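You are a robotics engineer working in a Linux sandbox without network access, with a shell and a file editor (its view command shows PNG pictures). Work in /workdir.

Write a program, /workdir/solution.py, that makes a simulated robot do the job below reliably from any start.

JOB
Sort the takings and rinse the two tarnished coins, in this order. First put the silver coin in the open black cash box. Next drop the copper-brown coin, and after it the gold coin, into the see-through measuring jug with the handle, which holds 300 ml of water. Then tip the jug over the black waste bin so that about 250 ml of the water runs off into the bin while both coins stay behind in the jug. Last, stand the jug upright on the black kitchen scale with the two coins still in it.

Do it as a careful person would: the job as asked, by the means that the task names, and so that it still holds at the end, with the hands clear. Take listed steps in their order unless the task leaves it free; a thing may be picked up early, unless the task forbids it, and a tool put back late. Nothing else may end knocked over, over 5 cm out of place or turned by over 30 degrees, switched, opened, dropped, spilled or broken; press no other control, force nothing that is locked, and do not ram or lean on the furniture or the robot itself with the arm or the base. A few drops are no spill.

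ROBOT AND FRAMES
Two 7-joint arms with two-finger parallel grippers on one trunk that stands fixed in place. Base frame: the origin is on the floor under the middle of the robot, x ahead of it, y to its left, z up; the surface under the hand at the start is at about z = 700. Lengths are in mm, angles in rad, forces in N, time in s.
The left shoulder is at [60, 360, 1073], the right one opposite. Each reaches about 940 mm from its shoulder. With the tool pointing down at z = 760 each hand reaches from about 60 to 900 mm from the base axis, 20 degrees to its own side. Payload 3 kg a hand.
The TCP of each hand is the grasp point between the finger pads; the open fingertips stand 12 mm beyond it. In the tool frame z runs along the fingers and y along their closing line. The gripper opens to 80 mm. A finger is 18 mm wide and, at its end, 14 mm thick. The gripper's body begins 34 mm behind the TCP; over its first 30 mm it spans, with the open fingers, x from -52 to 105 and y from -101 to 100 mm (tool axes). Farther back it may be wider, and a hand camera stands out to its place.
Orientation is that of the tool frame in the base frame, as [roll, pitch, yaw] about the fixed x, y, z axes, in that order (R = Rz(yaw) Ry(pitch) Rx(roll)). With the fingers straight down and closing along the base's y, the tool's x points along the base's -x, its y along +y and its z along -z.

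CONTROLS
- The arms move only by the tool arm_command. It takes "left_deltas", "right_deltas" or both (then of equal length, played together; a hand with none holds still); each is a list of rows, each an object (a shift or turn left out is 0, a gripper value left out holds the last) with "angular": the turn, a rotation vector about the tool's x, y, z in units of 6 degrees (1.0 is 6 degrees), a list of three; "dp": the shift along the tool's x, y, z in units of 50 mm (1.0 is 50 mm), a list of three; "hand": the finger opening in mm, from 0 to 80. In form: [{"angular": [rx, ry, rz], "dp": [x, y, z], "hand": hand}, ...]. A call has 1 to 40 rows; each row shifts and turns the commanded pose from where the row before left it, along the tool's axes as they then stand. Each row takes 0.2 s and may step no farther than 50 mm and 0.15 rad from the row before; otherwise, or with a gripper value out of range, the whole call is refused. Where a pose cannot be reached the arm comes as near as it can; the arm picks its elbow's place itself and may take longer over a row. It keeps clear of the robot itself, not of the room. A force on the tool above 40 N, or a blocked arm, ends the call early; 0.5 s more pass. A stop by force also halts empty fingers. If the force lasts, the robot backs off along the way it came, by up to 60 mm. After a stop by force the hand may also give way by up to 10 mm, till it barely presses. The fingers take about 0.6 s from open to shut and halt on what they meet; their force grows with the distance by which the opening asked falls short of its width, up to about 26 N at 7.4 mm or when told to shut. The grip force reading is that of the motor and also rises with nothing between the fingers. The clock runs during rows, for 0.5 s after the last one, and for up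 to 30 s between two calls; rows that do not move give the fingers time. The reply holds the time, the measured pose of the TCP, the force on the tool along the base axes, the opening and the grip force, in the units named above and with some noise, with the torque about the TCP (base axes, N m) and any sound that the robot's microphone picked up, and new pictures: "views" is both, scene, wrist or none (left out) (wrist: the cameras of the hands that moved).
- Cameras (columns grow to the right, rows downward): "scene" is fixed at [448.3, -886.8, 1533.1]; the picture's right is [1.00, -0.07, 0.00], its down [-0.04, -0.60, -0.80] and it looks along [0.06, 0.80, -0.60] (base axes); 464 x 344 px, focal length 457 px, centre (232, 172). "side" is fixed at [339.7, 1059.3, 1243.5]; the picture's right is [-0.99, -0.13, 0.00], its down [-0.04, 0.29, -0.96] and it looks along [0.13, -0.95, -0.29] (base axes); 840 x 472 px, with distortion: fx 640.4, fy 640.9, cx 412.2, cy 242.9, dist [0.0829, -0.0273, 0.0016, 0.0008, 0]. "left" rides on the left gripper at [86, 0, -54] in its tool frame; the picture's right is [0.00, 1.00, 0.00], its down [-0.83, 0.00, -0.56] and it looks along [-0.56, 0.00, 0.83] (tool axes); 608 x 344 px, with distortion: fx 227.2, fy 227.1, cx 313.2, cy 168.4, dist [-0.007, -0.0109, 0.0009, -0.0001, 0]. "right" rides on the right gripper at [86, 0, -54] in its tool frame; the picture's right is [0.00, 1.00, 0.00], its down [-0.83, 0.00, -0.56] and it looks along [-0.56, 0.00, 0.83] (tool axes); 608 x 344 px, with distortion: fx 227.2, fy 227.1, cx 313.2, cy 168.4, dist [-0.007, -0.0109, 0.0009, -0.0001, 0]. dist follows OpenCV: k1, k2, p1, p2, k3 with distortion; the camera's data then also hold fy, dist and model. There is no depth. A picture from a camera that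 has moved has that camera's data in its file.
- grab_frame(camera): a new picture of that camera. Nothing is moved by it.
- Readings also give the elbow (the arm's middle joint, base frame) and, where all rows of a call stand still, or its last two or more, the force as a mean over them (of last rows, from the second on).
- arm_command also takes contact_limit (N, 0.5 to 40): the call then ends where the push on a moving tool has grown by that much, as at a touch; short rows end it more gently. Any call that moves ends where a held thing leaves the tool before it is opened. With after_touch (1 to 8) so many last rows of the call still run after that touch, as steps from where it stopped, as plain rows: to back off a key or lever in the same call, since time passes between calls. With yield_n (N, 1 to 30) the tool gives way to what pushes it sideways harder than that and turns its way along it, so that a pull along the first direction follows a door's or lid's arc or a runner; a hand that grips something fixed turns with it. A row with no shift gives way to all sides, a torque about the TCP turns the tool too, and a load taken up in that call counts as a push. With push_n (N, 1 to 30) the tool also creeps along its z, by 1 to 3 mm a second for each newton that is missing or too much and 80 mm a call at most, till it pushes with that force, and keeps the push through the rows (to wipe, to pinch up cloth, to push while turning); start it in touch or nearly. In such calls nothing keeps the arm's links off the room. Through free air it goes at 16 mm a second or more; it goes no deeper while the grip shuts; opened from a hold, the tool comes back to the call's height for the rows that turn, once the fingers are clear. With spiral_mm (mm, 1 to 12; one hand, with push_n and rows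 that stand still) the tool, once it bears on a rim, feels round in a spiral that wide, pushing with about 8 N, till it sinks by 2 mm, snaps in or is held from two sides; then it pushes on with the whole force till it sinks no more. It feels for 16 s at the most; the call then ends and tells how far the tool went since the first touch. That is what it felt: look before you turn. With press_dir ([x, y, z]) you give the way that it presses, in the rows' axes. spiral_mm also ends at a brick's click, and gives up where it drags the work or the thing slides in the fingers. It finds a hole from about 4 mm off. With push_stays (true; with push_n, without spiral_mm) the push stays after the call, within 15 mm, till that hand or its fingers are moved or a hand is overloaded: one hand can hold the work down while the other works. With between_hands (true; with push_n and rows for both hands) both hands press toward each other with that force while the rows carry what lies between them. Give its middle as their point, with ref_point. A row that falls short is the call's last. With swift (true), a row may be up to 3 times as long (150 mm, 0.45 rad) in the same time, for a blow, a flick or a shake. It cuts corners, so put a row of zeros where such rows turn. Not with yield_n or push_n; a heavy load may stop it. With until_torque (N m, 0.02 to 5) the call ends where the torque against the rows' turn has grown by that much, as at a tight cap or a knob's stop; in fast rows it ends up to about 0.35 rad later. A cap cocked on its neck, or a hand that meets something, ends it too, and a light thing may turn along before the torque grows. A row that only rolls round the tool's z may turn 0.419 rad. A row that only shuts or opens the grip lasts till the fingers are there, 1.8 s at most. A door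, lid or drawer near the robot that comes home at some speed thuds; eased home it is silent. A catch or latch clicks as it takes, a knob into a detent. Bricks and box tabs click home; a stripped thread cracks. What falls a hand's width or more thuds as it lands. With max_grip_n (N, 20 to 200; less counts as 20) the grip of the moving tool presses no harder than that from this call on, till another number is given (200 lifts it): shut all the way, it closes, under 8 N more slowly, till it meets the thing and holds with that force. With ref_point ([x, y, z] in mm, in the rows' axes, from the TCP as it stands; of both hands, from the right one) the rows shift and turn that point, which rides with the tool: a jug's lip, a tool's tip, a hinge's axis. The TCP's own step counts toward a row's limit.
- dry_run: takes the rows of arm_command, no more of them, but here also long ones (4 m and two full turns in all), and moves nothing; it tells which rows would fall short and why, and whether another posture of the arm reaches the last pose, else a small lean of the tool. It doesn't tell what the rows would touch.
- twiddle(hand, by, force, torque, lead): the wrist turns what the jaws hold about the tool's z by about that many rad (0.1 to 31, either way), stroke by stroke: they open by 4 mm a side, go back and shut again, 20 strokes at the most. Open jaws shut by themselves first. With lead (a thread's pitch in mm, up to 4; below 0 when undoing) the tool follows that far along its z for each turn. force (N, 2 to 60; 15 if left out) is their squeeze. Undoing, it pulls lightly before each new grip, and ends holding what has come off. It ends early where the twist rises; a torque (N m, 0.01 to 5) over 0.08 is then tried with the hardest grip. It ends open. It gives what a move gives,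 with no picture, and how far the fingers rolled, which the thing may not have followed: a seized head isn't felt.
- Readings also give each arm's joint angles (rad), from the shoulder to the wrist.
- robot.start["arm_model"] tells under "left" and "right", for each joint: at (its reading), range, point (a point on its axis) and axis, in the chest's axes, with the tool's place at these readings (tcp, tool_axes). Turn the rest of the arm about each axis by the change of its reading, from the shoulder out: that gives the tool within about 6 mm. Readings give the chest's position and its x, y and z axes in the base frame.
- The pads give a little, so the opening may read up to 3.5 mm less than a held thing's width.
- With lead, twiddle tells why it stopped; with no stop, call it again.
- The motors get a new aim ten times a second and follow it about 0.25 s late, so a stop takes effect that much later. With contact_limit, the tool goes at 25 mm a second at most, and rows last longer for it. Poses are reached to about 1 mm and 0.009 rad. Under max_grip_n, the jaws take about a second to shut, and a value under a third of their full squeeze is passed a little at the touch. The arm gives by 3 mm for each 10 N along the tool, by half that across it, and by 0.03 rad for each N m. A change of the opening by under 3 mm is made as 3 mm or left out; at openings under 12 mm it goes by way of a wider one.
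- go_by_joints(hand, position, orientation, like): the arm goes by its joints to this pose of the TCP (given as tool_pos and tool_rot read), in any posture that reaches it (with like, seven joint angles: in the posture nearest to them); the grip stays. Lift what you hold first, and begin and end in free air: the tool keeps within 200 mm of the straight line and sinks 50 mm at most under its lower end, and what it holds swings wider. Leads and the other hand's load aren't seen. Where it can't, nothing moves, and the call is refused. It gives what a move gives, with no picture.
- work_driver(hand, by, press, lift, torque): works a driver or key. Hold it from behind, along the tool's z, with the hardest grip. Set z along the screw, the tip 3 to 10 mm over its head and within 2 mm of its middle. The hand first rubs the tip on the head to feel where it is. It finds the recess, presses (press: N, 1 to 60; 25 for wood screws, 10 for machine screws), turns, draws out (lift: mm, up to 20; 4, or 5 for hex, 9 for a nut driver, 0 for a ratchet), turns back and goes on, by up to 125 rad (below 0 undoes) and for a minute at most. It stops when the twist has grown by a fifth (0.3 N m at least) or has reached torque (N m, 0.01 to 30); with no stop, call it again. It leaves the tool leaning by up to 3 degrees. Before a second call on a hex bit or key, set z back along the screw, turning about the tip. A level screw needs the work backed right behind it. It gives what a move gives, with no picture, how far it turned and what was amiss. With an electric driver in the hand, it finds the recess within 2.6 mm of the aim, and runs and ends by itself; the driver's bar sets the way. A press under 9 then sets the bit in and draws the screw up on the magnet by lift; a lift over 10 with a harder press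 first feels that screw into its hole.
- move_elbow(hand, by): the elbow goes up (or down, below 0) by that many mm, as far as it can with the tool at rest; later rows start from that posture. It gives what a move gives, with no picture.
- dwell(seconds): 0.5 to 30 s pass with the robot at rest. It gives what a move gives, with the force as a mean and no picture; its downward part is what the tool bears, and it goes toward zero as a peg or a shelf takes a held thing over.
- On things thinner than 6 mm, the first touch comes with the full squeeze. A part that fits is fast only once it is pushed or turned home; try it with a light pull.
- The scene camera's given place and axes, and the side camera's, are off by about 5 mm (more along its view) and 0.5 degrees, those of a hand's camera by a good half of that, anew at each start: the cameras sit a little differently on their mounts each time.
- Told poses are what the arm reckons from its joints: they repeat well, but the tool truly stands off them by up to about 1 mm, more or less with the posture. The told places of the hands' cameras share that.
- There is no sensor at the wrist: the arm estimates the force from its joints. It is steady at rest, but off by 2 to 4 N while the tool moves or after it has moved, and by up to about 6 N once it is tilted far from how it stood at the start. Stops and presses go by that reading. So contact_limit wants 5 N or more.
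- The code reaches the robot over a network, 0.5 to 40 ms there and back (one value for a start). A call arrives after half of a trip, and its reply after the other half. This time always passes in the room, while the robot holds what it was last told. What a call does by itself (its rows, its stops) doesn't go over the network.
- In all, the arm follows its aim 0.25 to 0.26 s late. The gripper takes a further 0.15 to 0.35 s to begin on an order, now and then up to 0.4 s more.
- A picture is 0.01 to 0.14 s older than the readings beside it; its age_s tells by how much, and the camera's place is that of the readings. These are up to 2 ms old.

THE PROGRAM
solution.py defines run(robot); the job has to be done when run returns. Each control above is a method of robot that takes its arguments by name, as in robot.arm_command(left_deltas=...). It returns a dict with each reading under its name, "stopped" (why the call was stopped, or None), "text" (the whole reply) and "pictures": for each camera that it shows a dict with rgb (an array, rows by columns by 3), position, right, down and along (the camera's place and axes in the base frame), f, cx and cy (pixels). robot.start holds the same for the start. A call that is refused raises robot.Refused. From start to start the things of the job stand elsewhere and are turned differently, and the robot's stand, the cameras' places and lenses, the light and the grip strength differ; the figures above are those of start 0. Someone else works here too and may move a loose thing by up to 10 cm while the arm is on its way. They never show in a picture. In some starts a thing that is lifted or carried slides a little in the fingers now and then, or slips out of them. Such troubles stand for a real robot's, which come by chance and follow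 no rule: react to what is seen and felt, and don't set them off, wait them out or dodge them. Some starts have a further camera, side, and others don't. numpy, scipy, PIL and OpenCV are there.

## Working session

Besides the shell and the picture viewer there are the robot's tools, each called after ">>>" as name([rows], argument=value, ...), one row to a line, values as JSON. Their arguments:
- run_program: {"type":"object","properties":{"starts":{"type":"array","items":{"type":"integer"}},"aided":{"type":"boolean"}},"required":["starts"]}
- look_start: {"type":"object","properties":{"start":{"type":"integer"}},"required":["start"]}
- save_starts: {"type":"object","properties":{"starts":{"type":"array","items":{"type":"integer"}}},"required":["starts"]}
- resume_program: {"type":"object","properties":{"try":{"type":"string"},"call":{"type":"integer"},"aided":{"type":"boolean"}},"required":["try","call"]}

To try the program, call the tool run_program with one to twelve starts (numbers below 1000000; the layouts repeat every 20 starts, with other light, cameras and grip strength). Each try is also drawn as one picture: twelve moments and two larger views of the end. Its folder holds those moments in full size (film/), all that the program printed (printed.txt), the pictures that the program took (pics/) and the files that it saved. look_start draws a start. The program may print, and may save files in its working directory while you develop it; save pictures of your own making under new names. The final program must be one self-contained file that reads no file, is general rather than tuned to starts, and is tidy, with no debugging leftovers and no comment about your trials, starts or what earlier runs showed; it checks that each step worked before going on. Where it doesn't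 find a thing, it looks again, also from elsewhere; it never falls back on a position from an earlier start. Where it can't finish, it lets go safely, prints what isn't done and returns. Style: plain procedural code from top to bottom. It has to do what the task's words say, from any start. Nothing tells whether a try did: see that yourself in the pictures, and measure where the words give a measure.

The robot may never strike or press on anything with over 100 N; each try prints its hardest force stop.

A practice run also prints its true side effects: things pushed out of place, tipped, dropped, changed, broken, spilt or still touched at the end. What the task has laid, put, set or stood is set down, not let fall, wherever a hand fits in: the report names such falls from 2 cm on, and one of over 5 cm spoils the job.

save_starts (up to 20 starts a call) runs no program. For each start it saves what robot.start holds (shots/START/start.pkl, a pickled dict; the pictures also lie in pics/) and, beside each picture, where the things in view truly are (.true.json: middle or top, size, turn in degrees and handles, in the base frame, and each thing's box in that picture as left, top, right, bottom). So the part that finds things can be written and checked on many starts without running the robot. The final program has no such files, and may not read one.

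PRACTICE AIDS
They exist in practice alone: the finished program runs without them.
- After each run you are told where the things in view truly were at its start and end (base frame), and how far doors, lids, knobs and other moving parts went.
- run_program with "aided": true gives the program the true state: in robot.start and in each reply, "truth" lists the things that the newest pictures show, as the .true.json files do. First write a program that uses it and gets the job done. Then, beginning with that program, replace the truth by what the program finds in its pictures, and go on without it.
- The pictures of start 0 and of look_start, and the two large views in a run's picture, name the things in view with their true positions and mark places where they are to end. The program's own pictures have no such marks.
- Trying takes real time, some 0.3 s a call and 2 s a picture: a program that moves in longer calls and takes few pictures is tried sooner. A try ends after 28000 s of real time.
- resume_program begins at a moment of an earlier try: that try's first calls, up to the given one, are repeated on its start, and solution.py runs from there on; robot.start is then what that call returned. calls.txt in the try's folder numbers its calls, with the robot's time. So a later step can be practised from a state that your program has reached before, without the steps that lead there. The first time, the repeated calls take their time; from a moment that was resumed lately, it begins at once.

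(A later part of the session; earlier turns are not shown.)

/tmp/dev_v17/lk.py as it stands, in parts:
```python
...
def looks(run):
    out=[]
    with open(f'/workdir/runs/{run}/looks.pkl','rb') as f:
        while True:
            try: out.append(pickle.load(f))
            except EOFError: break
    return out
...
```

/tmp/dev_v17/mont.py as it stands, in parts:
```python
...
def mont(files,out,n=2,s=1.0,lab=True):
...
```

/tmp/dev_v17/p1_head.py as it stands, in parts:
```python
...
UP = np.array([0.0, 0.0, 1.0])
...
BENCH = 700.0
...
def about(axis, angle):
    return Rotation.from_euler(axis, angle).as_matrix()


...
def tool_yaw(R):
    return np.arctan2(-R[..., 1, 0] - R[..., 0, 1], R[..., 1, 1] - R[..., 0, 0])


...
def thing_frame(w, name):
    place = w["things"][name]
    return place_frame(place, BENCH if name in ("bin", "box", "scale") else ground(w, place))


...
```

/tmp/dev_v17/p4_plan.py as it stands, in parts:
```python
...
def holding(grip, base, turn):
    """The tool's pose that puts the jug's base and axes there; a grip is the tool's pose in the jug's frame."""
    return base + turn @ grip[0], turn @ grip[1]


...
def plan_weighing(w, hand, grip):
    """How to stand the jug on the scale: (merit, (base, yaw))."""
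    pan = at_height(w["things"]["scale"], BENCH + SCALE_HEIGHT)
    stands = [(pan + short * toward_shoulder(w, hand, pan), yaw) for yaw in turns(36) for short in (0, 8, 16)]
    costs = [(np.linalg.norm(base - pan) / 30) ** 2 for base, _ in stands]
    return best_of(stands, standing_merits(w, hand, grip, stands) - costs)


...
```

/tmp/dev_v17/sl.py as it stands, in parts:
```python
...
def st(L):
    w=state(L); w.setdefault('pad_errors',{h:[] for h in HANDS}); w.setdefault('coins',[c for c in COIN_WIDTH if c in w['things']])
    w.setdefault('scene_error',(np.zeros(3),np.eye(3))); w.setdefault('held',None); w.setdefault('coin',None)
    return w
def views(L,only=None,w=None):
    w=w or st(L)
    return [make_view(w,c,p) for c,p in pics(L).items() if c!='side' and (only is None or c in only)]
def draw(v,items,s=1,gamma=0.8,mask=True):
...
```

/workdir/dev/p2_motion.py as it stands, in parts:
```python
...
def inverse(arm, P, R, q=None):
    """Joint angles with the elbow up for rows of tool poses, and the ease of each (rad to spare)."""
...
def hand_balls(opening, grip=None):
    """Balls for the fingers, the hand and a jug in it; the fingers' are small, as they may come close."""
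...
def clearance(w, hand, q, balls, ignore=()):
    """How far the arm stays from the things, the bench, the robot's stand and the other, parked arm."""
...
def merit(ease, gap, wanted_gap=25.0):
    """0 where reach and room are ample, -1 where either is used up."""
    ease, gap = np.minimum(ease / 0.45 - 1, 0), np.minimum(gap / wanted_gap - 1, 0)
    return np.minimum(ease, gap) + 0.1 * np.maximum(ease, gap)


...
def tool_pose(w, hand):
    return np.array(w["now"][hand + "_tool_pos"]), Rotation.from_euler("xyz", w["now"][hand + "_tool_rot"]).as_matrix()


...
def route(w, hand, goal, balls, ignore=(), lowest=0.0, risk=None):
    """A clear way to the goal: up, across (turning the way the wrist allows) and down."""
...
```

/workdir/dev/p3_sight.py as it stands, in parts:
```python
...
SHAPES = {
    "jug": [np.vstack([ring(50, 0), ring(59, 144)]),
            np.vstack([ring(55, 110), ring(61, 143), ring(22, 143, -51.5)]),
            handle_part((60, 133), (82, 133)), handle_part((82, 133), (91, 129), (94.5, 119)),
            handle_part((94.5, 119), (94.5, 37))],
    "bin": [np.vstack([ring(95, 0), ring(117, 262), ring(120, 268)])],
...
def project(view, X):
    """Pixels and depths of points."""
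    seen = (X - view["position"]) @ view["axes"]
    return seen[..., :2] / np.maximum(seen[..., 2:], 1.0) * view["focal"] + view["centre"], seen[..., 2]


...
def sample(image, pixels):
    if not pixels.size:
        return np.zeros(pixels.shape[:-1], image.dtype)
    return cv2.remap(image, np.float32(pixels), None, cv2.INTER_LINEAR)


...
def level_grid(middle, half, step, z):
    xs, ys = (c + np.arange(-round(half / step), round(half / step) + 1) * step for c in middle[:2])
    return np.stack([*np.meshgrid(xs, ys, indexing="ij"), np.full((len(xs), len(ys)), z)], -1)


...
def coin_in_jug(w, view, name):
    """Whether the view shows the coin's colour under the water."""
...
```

```bash
cd /workdir; sed -n '/PINCH gold/,/TRUTH bin/p' runs/019_start79/trace.txt | cut -c1-190 | sed 's/F \[/F[/' ; echo; sed -n '/arrived gold/,/SURVEY/p' runs/019_start77/trace.txt | grep -v TRUTH | cut -c1-190 | head -40
```

```text
  PINCH gold [634. 333.   0.] 0.0 left [0. 0.]
63 93.5 move<reach<travel<park right 18 [522.6, -560.2, 1279.7] [-3.138, 0.351, -1.887] F[-0.9, 0.8, 0.1] w 37.4 q [-0.22, -0.13, -0.3, 1.69, 0.3, 1.64, -1.76]  
64 94.6 set_opening<touch_coin<pick_up_coin<move_coin left 1 [520.4, 560.1, 1278.9] [-3.142, 0.351, 1.89] F[1.3, -1.9, 1.0] w 42.2 q [-0.17, -0.14, -0.35, 1.7, 0.3, 1.64, -1.76]  
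65 98.2 move<reach<travel<touch_coin left 13 [633.0, 332.8, 841.1] [3.14, -0.002, -3.14] F[1.0, -0.9, -0.3] w 42.2 q [0.07, 0.43, -0.03, 2.13, 0.02, 0.58, 0.04]  
  check jug 0.5 jug e1.2 y-0 [394.39   0.79]
69 100.0 move<reach<touch_coin<pick_up_coin left 1 [633.6, 334.0, 842.5] [-3.141, 0.0, -3.14] F[1.7, -1.6, 0.0] w 42.2 q [0.07, 0.43, -0.03, 2.13, 0.02, 0.58, 0.03]  
  check gold 1.9 gold e1.2 y0 
71 102.2 move<reach<touch_coin<pick_up_coin left 6 [632.3, 331.2, 739.9] [-3.141, 0.0, 3.142] F[0.6, 0.2, -0.7] w 42.2 q [0.07, 0.67, -0.02, 2.08, 0.03, 0.4, 0.03]  
  check gold 0.7 gold e1.9 y0 
73 104.2 move<reach<touch_coin<pick_up_coin left 4 [632.5, 331.0, 718.3] [-3.141, 0.0, 3.135] F[-0.4, 0.2, -1.4] w 42.2 q [0.07, 0.73, -0.01, 2.05, 0.02, 0.37, 0.03]  
74 104.9 move<reach<touch_coin<pick_up_coin left 1 [632.6, 331.1, 719.8] [3.142, 0.0, -3.14] F[0.0, -0.5, -1.0] w 42.2 q [0.07, 0.72, -0.01, 2.05, 0.03, 0.37, 0.03]  
75 105.7 move<reach<touch_coin<pick_up_coin left 1 [632.7, 331.1, 718.5] [3.142, 0.0, -3.14] F[-0.4, 0.3, -0.6] w 42.2 q [0.07, 0.72, -0.01, 2.05, 0.03, 0.36, 0.03]  
76 107.7 move<touch_down<touch_coin<pick_up_coin left 11 [632.7, 331.0, 712.6] [3.142, 0.0, -3.14] F[-0.3, 0.0, 0.1] w 42.2 q [0.07, 0.74, -0.01, 2.04, 0.03, 0.36, 0.03] stopped in row 7 (l
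77 109.5 set_opening<pick_up_coin<move_coin<run left 1 [632.8, 331.0, 712.7] [3.142, 0.0, -3.14] F[-0.3, 0.1, 0.1] w 21.8 q [0.07, 0.74, -0.01, 2.04, 0.03, 0.36, 0.03]  
78 110.9 move<pick_up_coin<move_coin<run left 4 [633.0, 331.2, 723.8] [3.142, 0.0, -3.14] F[1.8, 0.3, -0.2] w 21.8 q [0.07, 0.71, -0.02, 2.06, 0.03, 0.37, 0.03]  
79 112.2 move<pick_up_coin<move_coin<run left 4 [632.9, 331.2, 757.3] [3.142, 0.0, -3.14] F[1.7, -0.2, -0.4] w 21.8 q [0.07, 0.63, -0.02, 2.09, 0.02, 0.43, 0.04]  
80 115.5 move<reach<deliver_coin<move_coin left 13 [607.3, 131.2, 916.1] [3.14, 0.003, -2.473] F[2.0, 0.8, 0.0] w 0.0 q [0.51, 0.33, -0.11, 2.05, 0.05, 0.76, 1.03] stopped in row 11 (left h
81 116.6 set_opening<coin_arrived<coin_arrived<move_coin left 1 [607.3, 131.0, 916.4] [3.14, 0.003, -2.473] F[2.6, 0.8, -0.2] w 41.4 q [0.51, 0.33, -0.11, 2.05, 0.05, 0.76, 1.03]  
82 118.8 move<reach<travel<go_and_look left 6 [526.9, 131.6, 930.1] [3.137, 0.002, 3.14] F[0.4, 0.6, -0.4] w 41.4 q [0.47, 0.12, -0.02, 2.32, -0.0, 0.7, 0.46]  
84 126.0 move<reach<travel<go_and_look left 28 [677.1, 91.0, 929.5] [3.135, 0.002, -0.52] F[2.3, -0.8, -0.9] w 41.4 q [0.05, 0.57, 0.42, 1.69, -0.27, 0.94, -3.09]  
  arrived gold released False -> False calls 5 [631.0, 332.0, 746.0] gold e184.6 y0 BAD
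  PINCH gold [634. 147.   0.] -10.98 left [3.01 0.38]
86 131.9 set_opening<touch_coin<slide_coin<move_coin left 1 [677.2, 91.1, 929.7] [3.135, 0.002, -0.518] F[2.2, -0.8, -1.1] w 0.0 q [0.05, 0.57, 0.42, 1.69, -0.27, 0.94, -3.09]  
87 134.8 move<reach<travel<touch_coin left 9 [682.9, 191.9, 828.7] [2.859, 0.497, 0.295] F[0.9, -0.6, 2.1] w 0.0 q [-0.17, 0.84, 0.4, 1.53, 0.2, 1.15, -2.73]  
  check jug 4.7 jug e3.3 y-1 [434.09   0.65]
91 136.7 move<reach<touch_coin<slide_coin left 1 [683.0, 191.9, 828.6] [2.861, 0.498, 0.303] F[0.9, -1.0, 2.9] w 0.0 q [-0.17, 0.83, 0.39, 1.54, 0.2, 1.14, -2.73]  
  check gold 1.5 gold e185.9 y0 BAD 
93 138.5 move<reach<touch_coin<slide_coin left 4 [664.1, 169.7, 786.1] [2.859, 0.498, 0.303] F[-0.8, 0.8, 0.5] w 0.0 q [-0.13, 0.87, 0.38, 1.6, 0.22, 1.03, -2.74]  
  check gold 0.5 gold e185.9 y0 BAD 
95 141.9 move<reach<touch_coin<slide_coin left 11 [633.5, 138.6, 726.1] [2.866, 0.499, 0.3] F[0.1, -1.0, -1.4] w 0.0 q [-0.09, 0.95, 0.39, 1.65, 0.21, 0.9, -2.74]  
96 142.8 move<reach<touch_coin<slide_coin left 1 [635.7, 138.4, 726.2] [2.864, 0.506, 0.3] F[0.1, -1.8, 0.7] w 0.0 q [-0.09, 0.96, 0.39, 1.64, 0.21, 0.91, -2.73]  
97 143.6 move<reach<touch_coin<slide_coin left 1 [635.5, 138.6, 725.2] [2.855, 0.498, 0.297] F[0.8, -1.3, -0.4] w 0.0 q [-0.09, 0.96, 0.39, 1.65, 0.22, 0.89, -2.74]  
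   TRUTH gold moved [631. 332.] -> [636. 150.] [636.0, 150.0, 701.0] 145.0 180
98 145.6 move<touch_down<touch_coin<slide_coin left 10 [635.5, 138.1, 719.9] [2.866, 0.497, 0.302] F[0.6, -0.1, 1.7] w 0.0 q [-0.08, 0.97, 0.39, 1.64, 0.21, 0.89, -2.74] stopped in row 7 (l
   TRUTH gold moved [636. 150.] -> [675. 191.] [675.0, 191.0, 701.0] 145.0 180
99 149.5 move<slide_coin<move_coin<run left 17 [675.4, 179.3, 719.0] [2.866, 0.497, 0.302] F[-1.0, -2.8, 5.2] w 0.0 q [-0.12, 1.04, 0.36, 1.47, 0.18, 1.0, -2.76]  
100 152.3 move<slide_coin<move_coin<run left 11 [722.2, 231.8, 835.2] [2.866, 0.497, 0.302] F[0.8, -2.0, -0.4] w 0.0 q [-0.18, 0.93, 0.37, 1.32, 0.16, 1.28, -2.74]  
  PINCH gold [672. 187.   0.] 0.0 left [3.14 0.  ]
101 154.4 set_opening<touch_coin<pick_up_coin<move_coin left 1 [722.1, 231.7, 835.0] [2.866, 0.497, 0.302] F[0.8, -2.0, -0.5] w 42.2 q [-0.18, 0.93, 0.37, 1.32, 0.16, 1.28, -2.74]  
102 156.6 move<travel<touch_coin<pick_up_coin left 6 [722.3, 233.1, 1040.2] [2.866, 0.499, 0.304] F[-0.7, 0.2, -0.2] w 42.2 q [-0.22, 0.72, 0.44, 1.17, 0.19, 1.62, -2.63]  
103 158.3 travel<touch_coin<pick_up_coin<move_coin left 0 [672.8, 187.2, 1039.9] [3.14, 0.002, -0.002] F[-1.1, 0.2, -0.7] w 42.2 q [0.25, 0.29, 0.03, 1.76, -0.0, 1.09, -2.87]  
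104 160.0 move<reach<travel<touch_coin left 6 [672.7, 187.9, 842.1] [-3.14, -0.002, -0.002] F[0.2, -1.1, 0.0] w 42.2 q [0.23, 0.57, 0.04, 1.88, -0.04, 0.69, -2.84]  
  check jug 1.5 jug e2.4 y-0 [533.55   0.69]
108 161.7 move<reach<touch_coin<pick_up_coin left 1 [672.4, 188.0, 842.1] [-3.14, -0.002, -0.002] F[0.4, -0.7, -0.6] w 42.2 q [0.23, 0.57, 0.04, 1.88, -0.04, 0.69, -2.84]  
  check gold 2.8 gold e1.8 y0 
110 163.8 move<reach<touch_coin<pick_up_coin left 6 [674.0, 187.8, 740.0] [-3.14, 0.002, 0.007] F[-0.2, -0.1, -1.1] w 42.2 q [0.25, 0.8, 0.03, 1.81, -0.04, 0.54, -2.83]  
  check gold 0.5 gold e1.4 y0 
112 165.8 move<reach<touch_coin<pick_up_coin left 4 [674.3, 189.9, 718.2] [3.137, -0.001, 0.0] F[-0.5, 0.6, -1.5] w 42.2 q [0.23, 0.84, 0.04, 1.79, -0.04, 0.5, -2.84]  
113 166.5 move<reach<touch_coin<pick_up_coin left 1 [674.6, 190.1, 719.5] [-3.14, 0.002, -0.002] F[0.0, 1.2, -0.2] w 42.2 q [0.24, 0.84, 0.03, 1.79, -0.05, 0.51, -2.84]  
114 168.9 move<touch_down<touch_coin<pick_up_coin left 11 [674.9, 189.6, 712.8] [-3.14, 0.002, -0.002] F[0.5, 2.2, -0.9] w 42.2 q [0.24, 0.86, 0.03, 1.78, -0.05, 0.51, -2.84] stopped in row
   TRUTH bin moved [856. 417.] -> [871. 437.] [871.0, 437.0, 835.0] -134.0 0

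  arrived gold released True -> True calls 1 [608.0, 91.0, 707.0] 
88 133.1 set_opening<take_jug<get_jug<bring_over_bin left 1 [608.1, 90.6, 944.9] [-3.14, -0.201, -2.616] F [0.6, -0.6, -0.4] w 75.7 q [0.44, 0.39, -0.02, 1.86, 0.2, 1.02, 0.83]  
89 135.8 move<reach<travel<take_jug left 9 [641.0, 157.3, 944.4] [3.138, 0.004, 2.642] F [0.4, 0.3, 0.3] w 75.7 q [0.3, 0.34, 0.04, 1.95, -0.02, 0.84, -0.15]  
90 136.6 move<reach<take_jug<get_jug left 1 [639.8, 156.0, 943.7] [-3.138, -0.005, 2.644] F [0.8, 0.7, 0.3] w 75.7 q [0.3, 0.35, 0.04, 1.94, -0.02, 0.86, -0.15]  
  check jug 2.8 jug e1.6 y1 [586.49   0.75]
92 138.5 move<reach<take_jug<get_jug left 4 [639.5, 154.7, 875.6] [3.138, 0.0, 2.645] F [0.6, 0.2, 1.7] w 75.7 q [0.3, 0.46, 0.04, 1.97, -0.03, 0.71, -0.13]  
  check jug 1.2 jug e2.7 y1 [660.99   0.7 ]
94 139.9 move<reach<take_jug<get_jug left 1 [638.3, 153.6, 872.0] [3.138, 0.0, 2.653] F [0.3, -0.3, 1.0] w 75.7 q [0.3, 0.46, 0.04, 1.98, -0.03, 0.7, -0.12]  
95 143.0 move<take_jug<get_jug<bring_over_bin left 13 [638.2, 153.5, 815.1] [-3.138, 0.005, 2.653] F [0.2, -0.4, 1.3] w 75.7 q [0.3, 0.58, 0.04, 1.97, -0.03, 0.59, -0.13]  
96 144.6 set_opening<take_jug<get_jug<bring_over_bin left 1 [638.2, 153.8, 814.4] [-3.131, 0.0, 2.652] F [1.4, -1.2, 0.2] w 48.3 q [0.29, 0.58, 0.05, 1.96, -0.03, 0.6, -0.13]  
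97 146.3 move<take_jug<get_jug<bring_over_bin left 5 [638.4, 154.2, 826.6] [3.133, 0.003, 2.651] F [0.4, 1.5, -3.3] w 48.0 q [0.31, 0.55, 0.04, 1.97, -0.05, 0.61, -0.11]  
98 147.8 move<take_jug<get_jug<bring_over_bin left 5 [637.9, 153.3, 858.4] [-3.139, -0.003, 2.649] F [0.7, -0.6, -4.9] w 48.0 q [0.3, 0.49, 0.05, 1.97, -0.04, 0.68, -0.13]  
  grip [-1.4 -0.  -0.9] centre [609.  99. 816.] yaw 62 tilt 1.6 true ([609.0, 100.0, 814.0], 62.0, 2)
100 153.1 move<reach<carry_jug<bring_over_bin left 20 [759.4, 455.9, 1112.3] [-3.114, 0.003, 2.096] F [-0.9, -1.2, -2.7] w 48.0 q [-0.07, 0.53, -0.1, 1.21, 0.07, 1.43, -1.21]  
  grip [-1.  -0.  -0.5] centre [ 705.  424. 1071.] yaw 30 tilt 0.3 true ([706.0, 425.0, 1069.0], 30.0, 1)
  check bin 0.0 bin e3.5 y0 [216.44   0.76]
104 157.0 move<reach<tip_jug<bring_over_bin left 15 [928.6, 447.5, 1167.8] [2.377, 0.002, 2.096] F [2.0, 1.7, -5.0] w 47.9 q [0.08, 0.8, -0.25, 0.91, -0.22, 0.76, -0.97]  
105 157.8 move<reach<tip_jug<bring_over_bin left 1 [926.6, 448.3, 1168.3] [2.365, -0.005, 2.096] F [1.7, 1.3, -5.9] w 47.9 q [0.08, 0.79, -0.26, 0.94, -0.24, 0.74, -0.96]  
106 158.5 move<reach<tip_jug<bring_over_bin left 1 [927.7, 448.8, 1169.7] [2.375, 0.002, 2.087] F [0.1, 2.1, -4.1] w 47.9 q [0.07, 0.8, -0.24, 0.92, -0.22, 0.75, -0.98]  
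  check bin 0.0 bin e3.5 y0 [232.35   0.79]
  grip [-0.6 -0.   0.7] centre [ 916.  442. 1095.] yaw 30 tilt 46.3 true ([916.0, 443.0, 1095.0], 29.0, 46)
110 163.3 move<reach<tip_jug<pour_off left 20 [917.9, 433.9, 1166.0] [2.103, -0.001, 2.096] F [2.6, 2.6, -6.2] w 47.9 q [0.27, 0.7, -0.5, 1.26, -0.48, 0.35, -0.63]  
  grip [-1.  -0.   0.9] centre [ 925.  438. 1091.] yaw 30 tilt 62.1 true ([925.0, 438.0, 1091.0], 30.0, 62)
112 166.6 move<reach<tip_jug<pour_off left 13 [898.3, 423.2, 1155.4] [1.932, 0.002, 2.098] F [2.5, 1.7, -6.0] w 47.9 q [0.54, 0.75, -0.89, 1.44, -0.7, 0.11, -0.24]  
  grip [-0.5 -0.   1.2] centre [ 916.  433. 1082.] yaw 31 tilt 71.4 true ([916.0, 433.0, 1083.0], 30.0, 71)
114 169.0 move<reach<tip_jug<pour_off left 9 [887.7, 414.7, 1147.4] [1.81, -0.003, 2.088] F [2.2, 3.8, -4.5] w 47.8 q [0.74, 0.93, -1.23, 1.51, -0.74, -0.06, 0.04]  
115 169.8 move<reach<tip_jug<pour_off left 1 [886.1, 416.3, 1148.1] [1.818, 0.003, 2.098] F [2.4, 2.9, -4.9] w 47.8 q [0.74, 0.91, -1.22, 1.52, -0.74, -0.04, 0.04]  
  grip [-1.2 -0.   1.7] centre [ 910.  430. 1077.] yaw 31 tilt 77.1 true ([911.0, 430.0, 1079.0], 31.0, 78)
117 170.8 move<reach<tip_jug<pour_off left 2 [886.3, 416.1, 1147.9] [1.812, 0.0, 2.098] F [2.8, 1.9, -4.7] w 47.8 q [0.74, 0.92, -1.23, 1.52, -0.74, -0.04, 0.04]  
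119 178.1 move<reach<tip_jug<pour_off left 11 [935.6, 444.9, 1170.9] [2.285, -0.004, 2.091] F [-0.9, 1.2, -3.4] w 47.8 q [0.09, 0.8, -0.27, 0.95, -0.3, 0.65, -0.9]  
120 178.8 move<reach<tip_jug<pour_off left 1 [936.9, 444.7, 1170.1] [2.295, 0.002, 2.091] F [-0.6, 1.6, -2.6] w 47.8 q [0.08, 0.81, -0.26, 0.93, -0.29, 0.67, -0.92]  
121 181.9 move<reach<tip_jug<pour_off left 13 [760.7, 453.7, 1115.6] [-3.126, 0.002, 2.094] F [0.7, -0.9, -0.8] w 47.8 q [-0.09, 0.52, -0.06, 1.21, 0.04, 1.42, -1.2]  
122 182.8 move<reach<tip_jug<pour_off left 1 [759.6, 455.3, 1113.6] [-3.112, 0.002, 2.103] F [2.2, 0.1, -0.9] w 47.8 q [-0.1, 0.53, -0.06, 1.2, 0.04, 1.44, -1.19]  
123 183.5 move<reach<tip_jug<pour_off left 1 [760.4, 454.6, 1114.9] [-3.123, -0.003, 2.091] F [1.3, 0.9, -1.7] w 47.8 q [-0.09, 0.53, -0.06, 1.2, 0.04, 1.43, -1.2]  
124 188.8 move<reach<carry_jug<restand_jug left 14 [636.9, 153.1, 860.8] [-3.117, 0.0, 2.649] F [0.2, -0.4, -1.0] w 47.7 q [0.32, 0.48, 0.02, 1.98, 0.02, 0.69, -0.17]  
  grip [-1.1 -0.  -0.4] centre [607.  98. 819.] yaw 62 tilt 0.8 true ([608.0, 99.0, 818.0], 62.0, 1)
126 191.0 move<stand_jug<restand_jug<let_go_safely left 8 [638.5, 153.3, 828.4] [-3.108, -0.003, 2.649] F [0.7, 1.0, -1.2] w 47.7 q [0.31, 0.55, 0.03, 1.96, 0.03, 0.63, -0.18]  
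127 194.1 move<touch_down<stand_jug<restand_jug left 19 [638.6, 153.1, 815.0] [-3.1, 0.0, 2.656] F [0.3, -0.7, -1.6] w 47.7 q [0.3, 0.58, 0.04, 1.96, 0.04, 0.61, -0.18] stopped in row 13 (le
128 195.2 set_opening<stand_jug<restand_jug<let_go_safely left 1 [637.7, 153.0, 815.4] [-3.103, 0.002, 2.656] F [0.9, -0.3, 0.1] w 53.7 q [0.31, 0.58, 0.03, 1.96, 0.04, 0.61, -0.18]  
129 196.1 set_opening<stand_jug<restand_jug<let_go_safely left 1 [637.7, 153.0, 815.4] [-3.103, 0.002, 2.656] F [0.9, -0.5, 0.2] w 75.7 q [0.31, 0.58, 0.03, 1.96, 0.04, 0.61, -0.18]  
```

```bash
cd /workdir/dev; cat > h3.py <<'E'
from sl import *
Ls=[L for L in looks('019_start77') if L['tag']=='check_grip']
for L in (Ls[5],Ls[-1]):
    w=st(L); hand,grip=w['held']
    val,(base,yaw)=plan_weighing(w,hand,grip); print('weigh',val,base,yaw,w['things'])
    goal=holding(grip,base+60*UP,about('z',yaw)); print(goal[0],tool_yaw(goal[1]))
    arm=w['arm'][hand]
    for h in (0,30,60,82,120):
        q,e=inverse(arm,goal[0][None]+UP*(h-60),goal[1][None]); print(h,q,e,clearance(w,hand,q,hand_balls(50,grip),('jug',)),clearance(w,hand,q,hand_balls(50),('jug',)))
    g=route.__globals__; _rp=g['rate_paths']
    def rp(w,hand,paths,balls,ignore=(),q=None):
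        r=_rp(w,hand,paths,balls,ignore,q); b=np.argmax(merit(r[1]+0.2,r[2],35.)); print('best',b,r[1][b],r[2][b],'max ease',r[1].max(),'max gap',r[2].max())
        q=q[:1]
        for p,R in paths[b]:
            q,e=inverse(arm,p[None],R[None],q); print('  ',p,q[0],e,clearance(w,hand,q,balls,ignore))
        return r
    g['rate_paths']=rp
    if L is Ls[-1]: print(route(w,hand,goal,hand_balls(50,grip),('jug',),914) is None)
    g['rate_paths']=_rp
E
python3 h3.py
```

```text
weigh -1.0387146738374018 [877.37   7.93 718.  ] 2.792526803190927 {'bin': array([894.31, 382.99,   0.  ]), 'jug': array([601.62,  84.96,   1.08]), 'scale': array([892.06,   1.6 ,   3.93]), 'box': array([ 542.91, -167.37,   -0.94])}
[804.55  34.43 893.17] 1.221730476396031
0 [[ 0.45  1.31 -0.11  0.58  0.11  1.22  1.61]] [0.11] [-3.99] [74.79]
30 [[ 0.45  1.24 -0.12  0.62  0.11  1.25  1.61]] [0.15] [26.] [76.49]
60 [[ 0.45  1.21 -0.11  0.6   0.11  1.3   1.61]] [0.13] [56.] [86.6]
82 [[ 0.45  1.21 -0.11  0.55  0.1   1.35  1.61]] [0.08] [78.01] [98.2]
120 [[ 0.44  1.2  -0.08  0.47  0.08  1.44  1.62]] [-0.] [116.13] [123.12]
weigh -0.071111111111112 [883.86   4.89 718.  ] 2.617993877991494 {'bin': array([893.22, 382.52,   0.  ]), 'jug': array([602.48,  82.24,   1.08]), 'scale': array([891.21,   1.72,   3.93]), 'box': array([ 541.86, -165.  ,   -0.95])}
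[816.31  43.89 892.  ] 1.0471975511965974
0 [[ 0.44  1.14 -0.09  0.93  0.13  0.91  1.39]] [0.46] [-4.] [78.65]
30 [[ 0.44  1.08 -0.09  0.95  0.13  0.94  1.39]] [0.48] [26.] [79.67]
60 [[ 0.44  1.04 -0.09  0.95  0.12  0.98  1.39]] [0.48] [56.] [88.95]
82 [[ 0.44  1.01 -0.09  0.95  0.11  1.02  1.39]] [0.48] [78.] [100.]
120 [[ 0.44  0.98 -0.09  0.91  0.1   1.09  1.4 ]] [0.44] [116.] [124.92]
best 79 0.13104274425200146 4.156465045230192 max ease 0.47588622930174906 max gap 4.156465045230192
   [638.9  151.5  954.75] [ 0.32  0.35 -0.02  1.91  0.23  0.93 -0.32] [1.13] [4.16]
   [ 638.9  151.5 1050. ] [ 0.31  0.24 -0.02  1.81  0.2   1.13 -0.28] [1.23] [33.02]
   [ 668.88  172.35 1050.  ] [ 0.27  0.3  -0.02  1.73  0.2   1.15 -0.21] [1.26] [49.87]
   [ 698.    191.77 1050.  ] [ 0.24  0.36 -0.03  1.63  0.2   1.16 -0.14] [1.16] [81.89]
   [ 725.42  208.4  1050.  ] [ 0.2   0.43 -0.03  1.53  0.2   1.18 -0.06] [1.06] [93.16]
   [ 750.41  221.02 1050.  ] [ 0.18  0.5  -0.03  1.43  0.2   1.2   0.03] [0.96] [67.61]
   [ 772.35  228.61 1050.  ] [ 0.16  0.56 -0.03  1.33  0.2   1.22  0.13] [0.86] [48.31]
   [ 790.78  230.41 1050.  ] [ 0.15  0.62 -0.02  1.24  0.19  1.23  0.24] [0.77] [36.45]
   [ 805.4   225.94 1050.  ] [ 0.16  0.68 -0.02  1.16  0.18  1.24  0.36] [0.69] [32.92]
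   [ 816.12  215.04 1050.  ] [ 0.17  0.72 -0.02  1.08  0.17  1.25  0.49] [0.61] [38.09]
   [ 823.04  197.87 1050.  ] [ 0.19  0.76 -0.02  1.03  0.16  1.25  0.63] [0.56] [51.69]
   [ 826.44  174.9  1050.  ] [ 0.23  0.79 -0.03  0.98  0.14  1.25  0.78] [0.51] [72.91]
   [ 826.8   146.91 1050.  ] [ 0.27  0.82 -0.03  0.93  0.13  1.25  0.93] [0.46] [100.53]
   [ 824.72  114.9  1050.  ] [ 0.31  0.85 -0.04  0.88  0.11  1.26  1.09] [0.41] [133.11]
   [ 820.95   80.11 1050.  ] [ 0.37  0.9  -0.05  0.79  0.1   1.29  1.25] [0.32] [169.12]
   [ 816.31   43.89 1050.  ] [ 0.42  1.01 -0.07  0.6   0.08  1.36  1.42] [0.13] [178.26]
   [816.31  43.89 971.  ] [ 0.43  0.96 -0.08  0.89  0.1   1.13  1.4 ] [0.42] [135.]
   [816.31  43.89 892.  ] [ 0.44  1.04 -0.09  0.95  0.12  0.98  1.39] [0.48] [56.]
True
```

```bash
cd /workdir/dev; cat > h4.py <<'E'
from sl import *
ims=[]
for run in ['019_start78','019_start79','019_start80']:
  for L in [L for L in looks(run) if L['tag']=='coin_arrived' and L['name']!='silver'][:4 if run[-2:]=='78' else 9]:
    w=st(L); v=views(L,w=w)[0]; place=w['things']['jug']
    grid = level_grid(place, 44, 1.0, BENCH + 6); pixels = project(v, grid)[0]
    floor = (np.linalg.norm(grid[..., :2] - place[:2], axis=-1) < 44) & (sample(v["free"], pixels) > 0)
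    print(run,L['name'],floor.sum(),coin_in_jug(w,v,L['name']),tool_pose(w,v['camera'])[0],place)
    if run[-2:]=='78':
        ims.append(draw(v,[(SHAPES['jug'],thing_frame(w,'jug'),(0,255,0))]))
mont(ims,'/workdir/v/a.png',2,1)
E
python3 h4.py
```

```text
019_start78 copper 6073 False [432.4 -52.5 929.9] [522.3  -49.82  -1.58]
019_start78 copper 6073 False [592.3 -52.6 929.7] [522.3  -49.82  -1.58]
019_start78 copper 6073 False [432.  -52.  929.3] [522.3  -49.82  -1.58]
019_start78 copper 6073 False [593.6 -52.1 929.3] [522.3  -49.82  -1.58]
019_start79 copper 6073 True [555.7  94.3 943.3] [565.04  98.86   1.44]
019_start79 gold 6073 False [526.9 131.6 930.1] [564.56  99.03   1.44]
019_start79 gold 6073 True [677.1  91.  929.5] [564.56  99.03   1.44]
019_start79 gold 6073 True [571.9 104.6 942.8] [564.75  98.69   1.44]
019_start80 copper 6073 False [ 451.6 -145.3  929.4] [529.29 -60.11   2.25]
019_start80 copper 6073 True [529.  -70.1 943.6] [529.22 -59.8    2.28]
019_start80 gold 6073 True [523.9 -51.  942.8] [529.02 -59.99   2.27]
```

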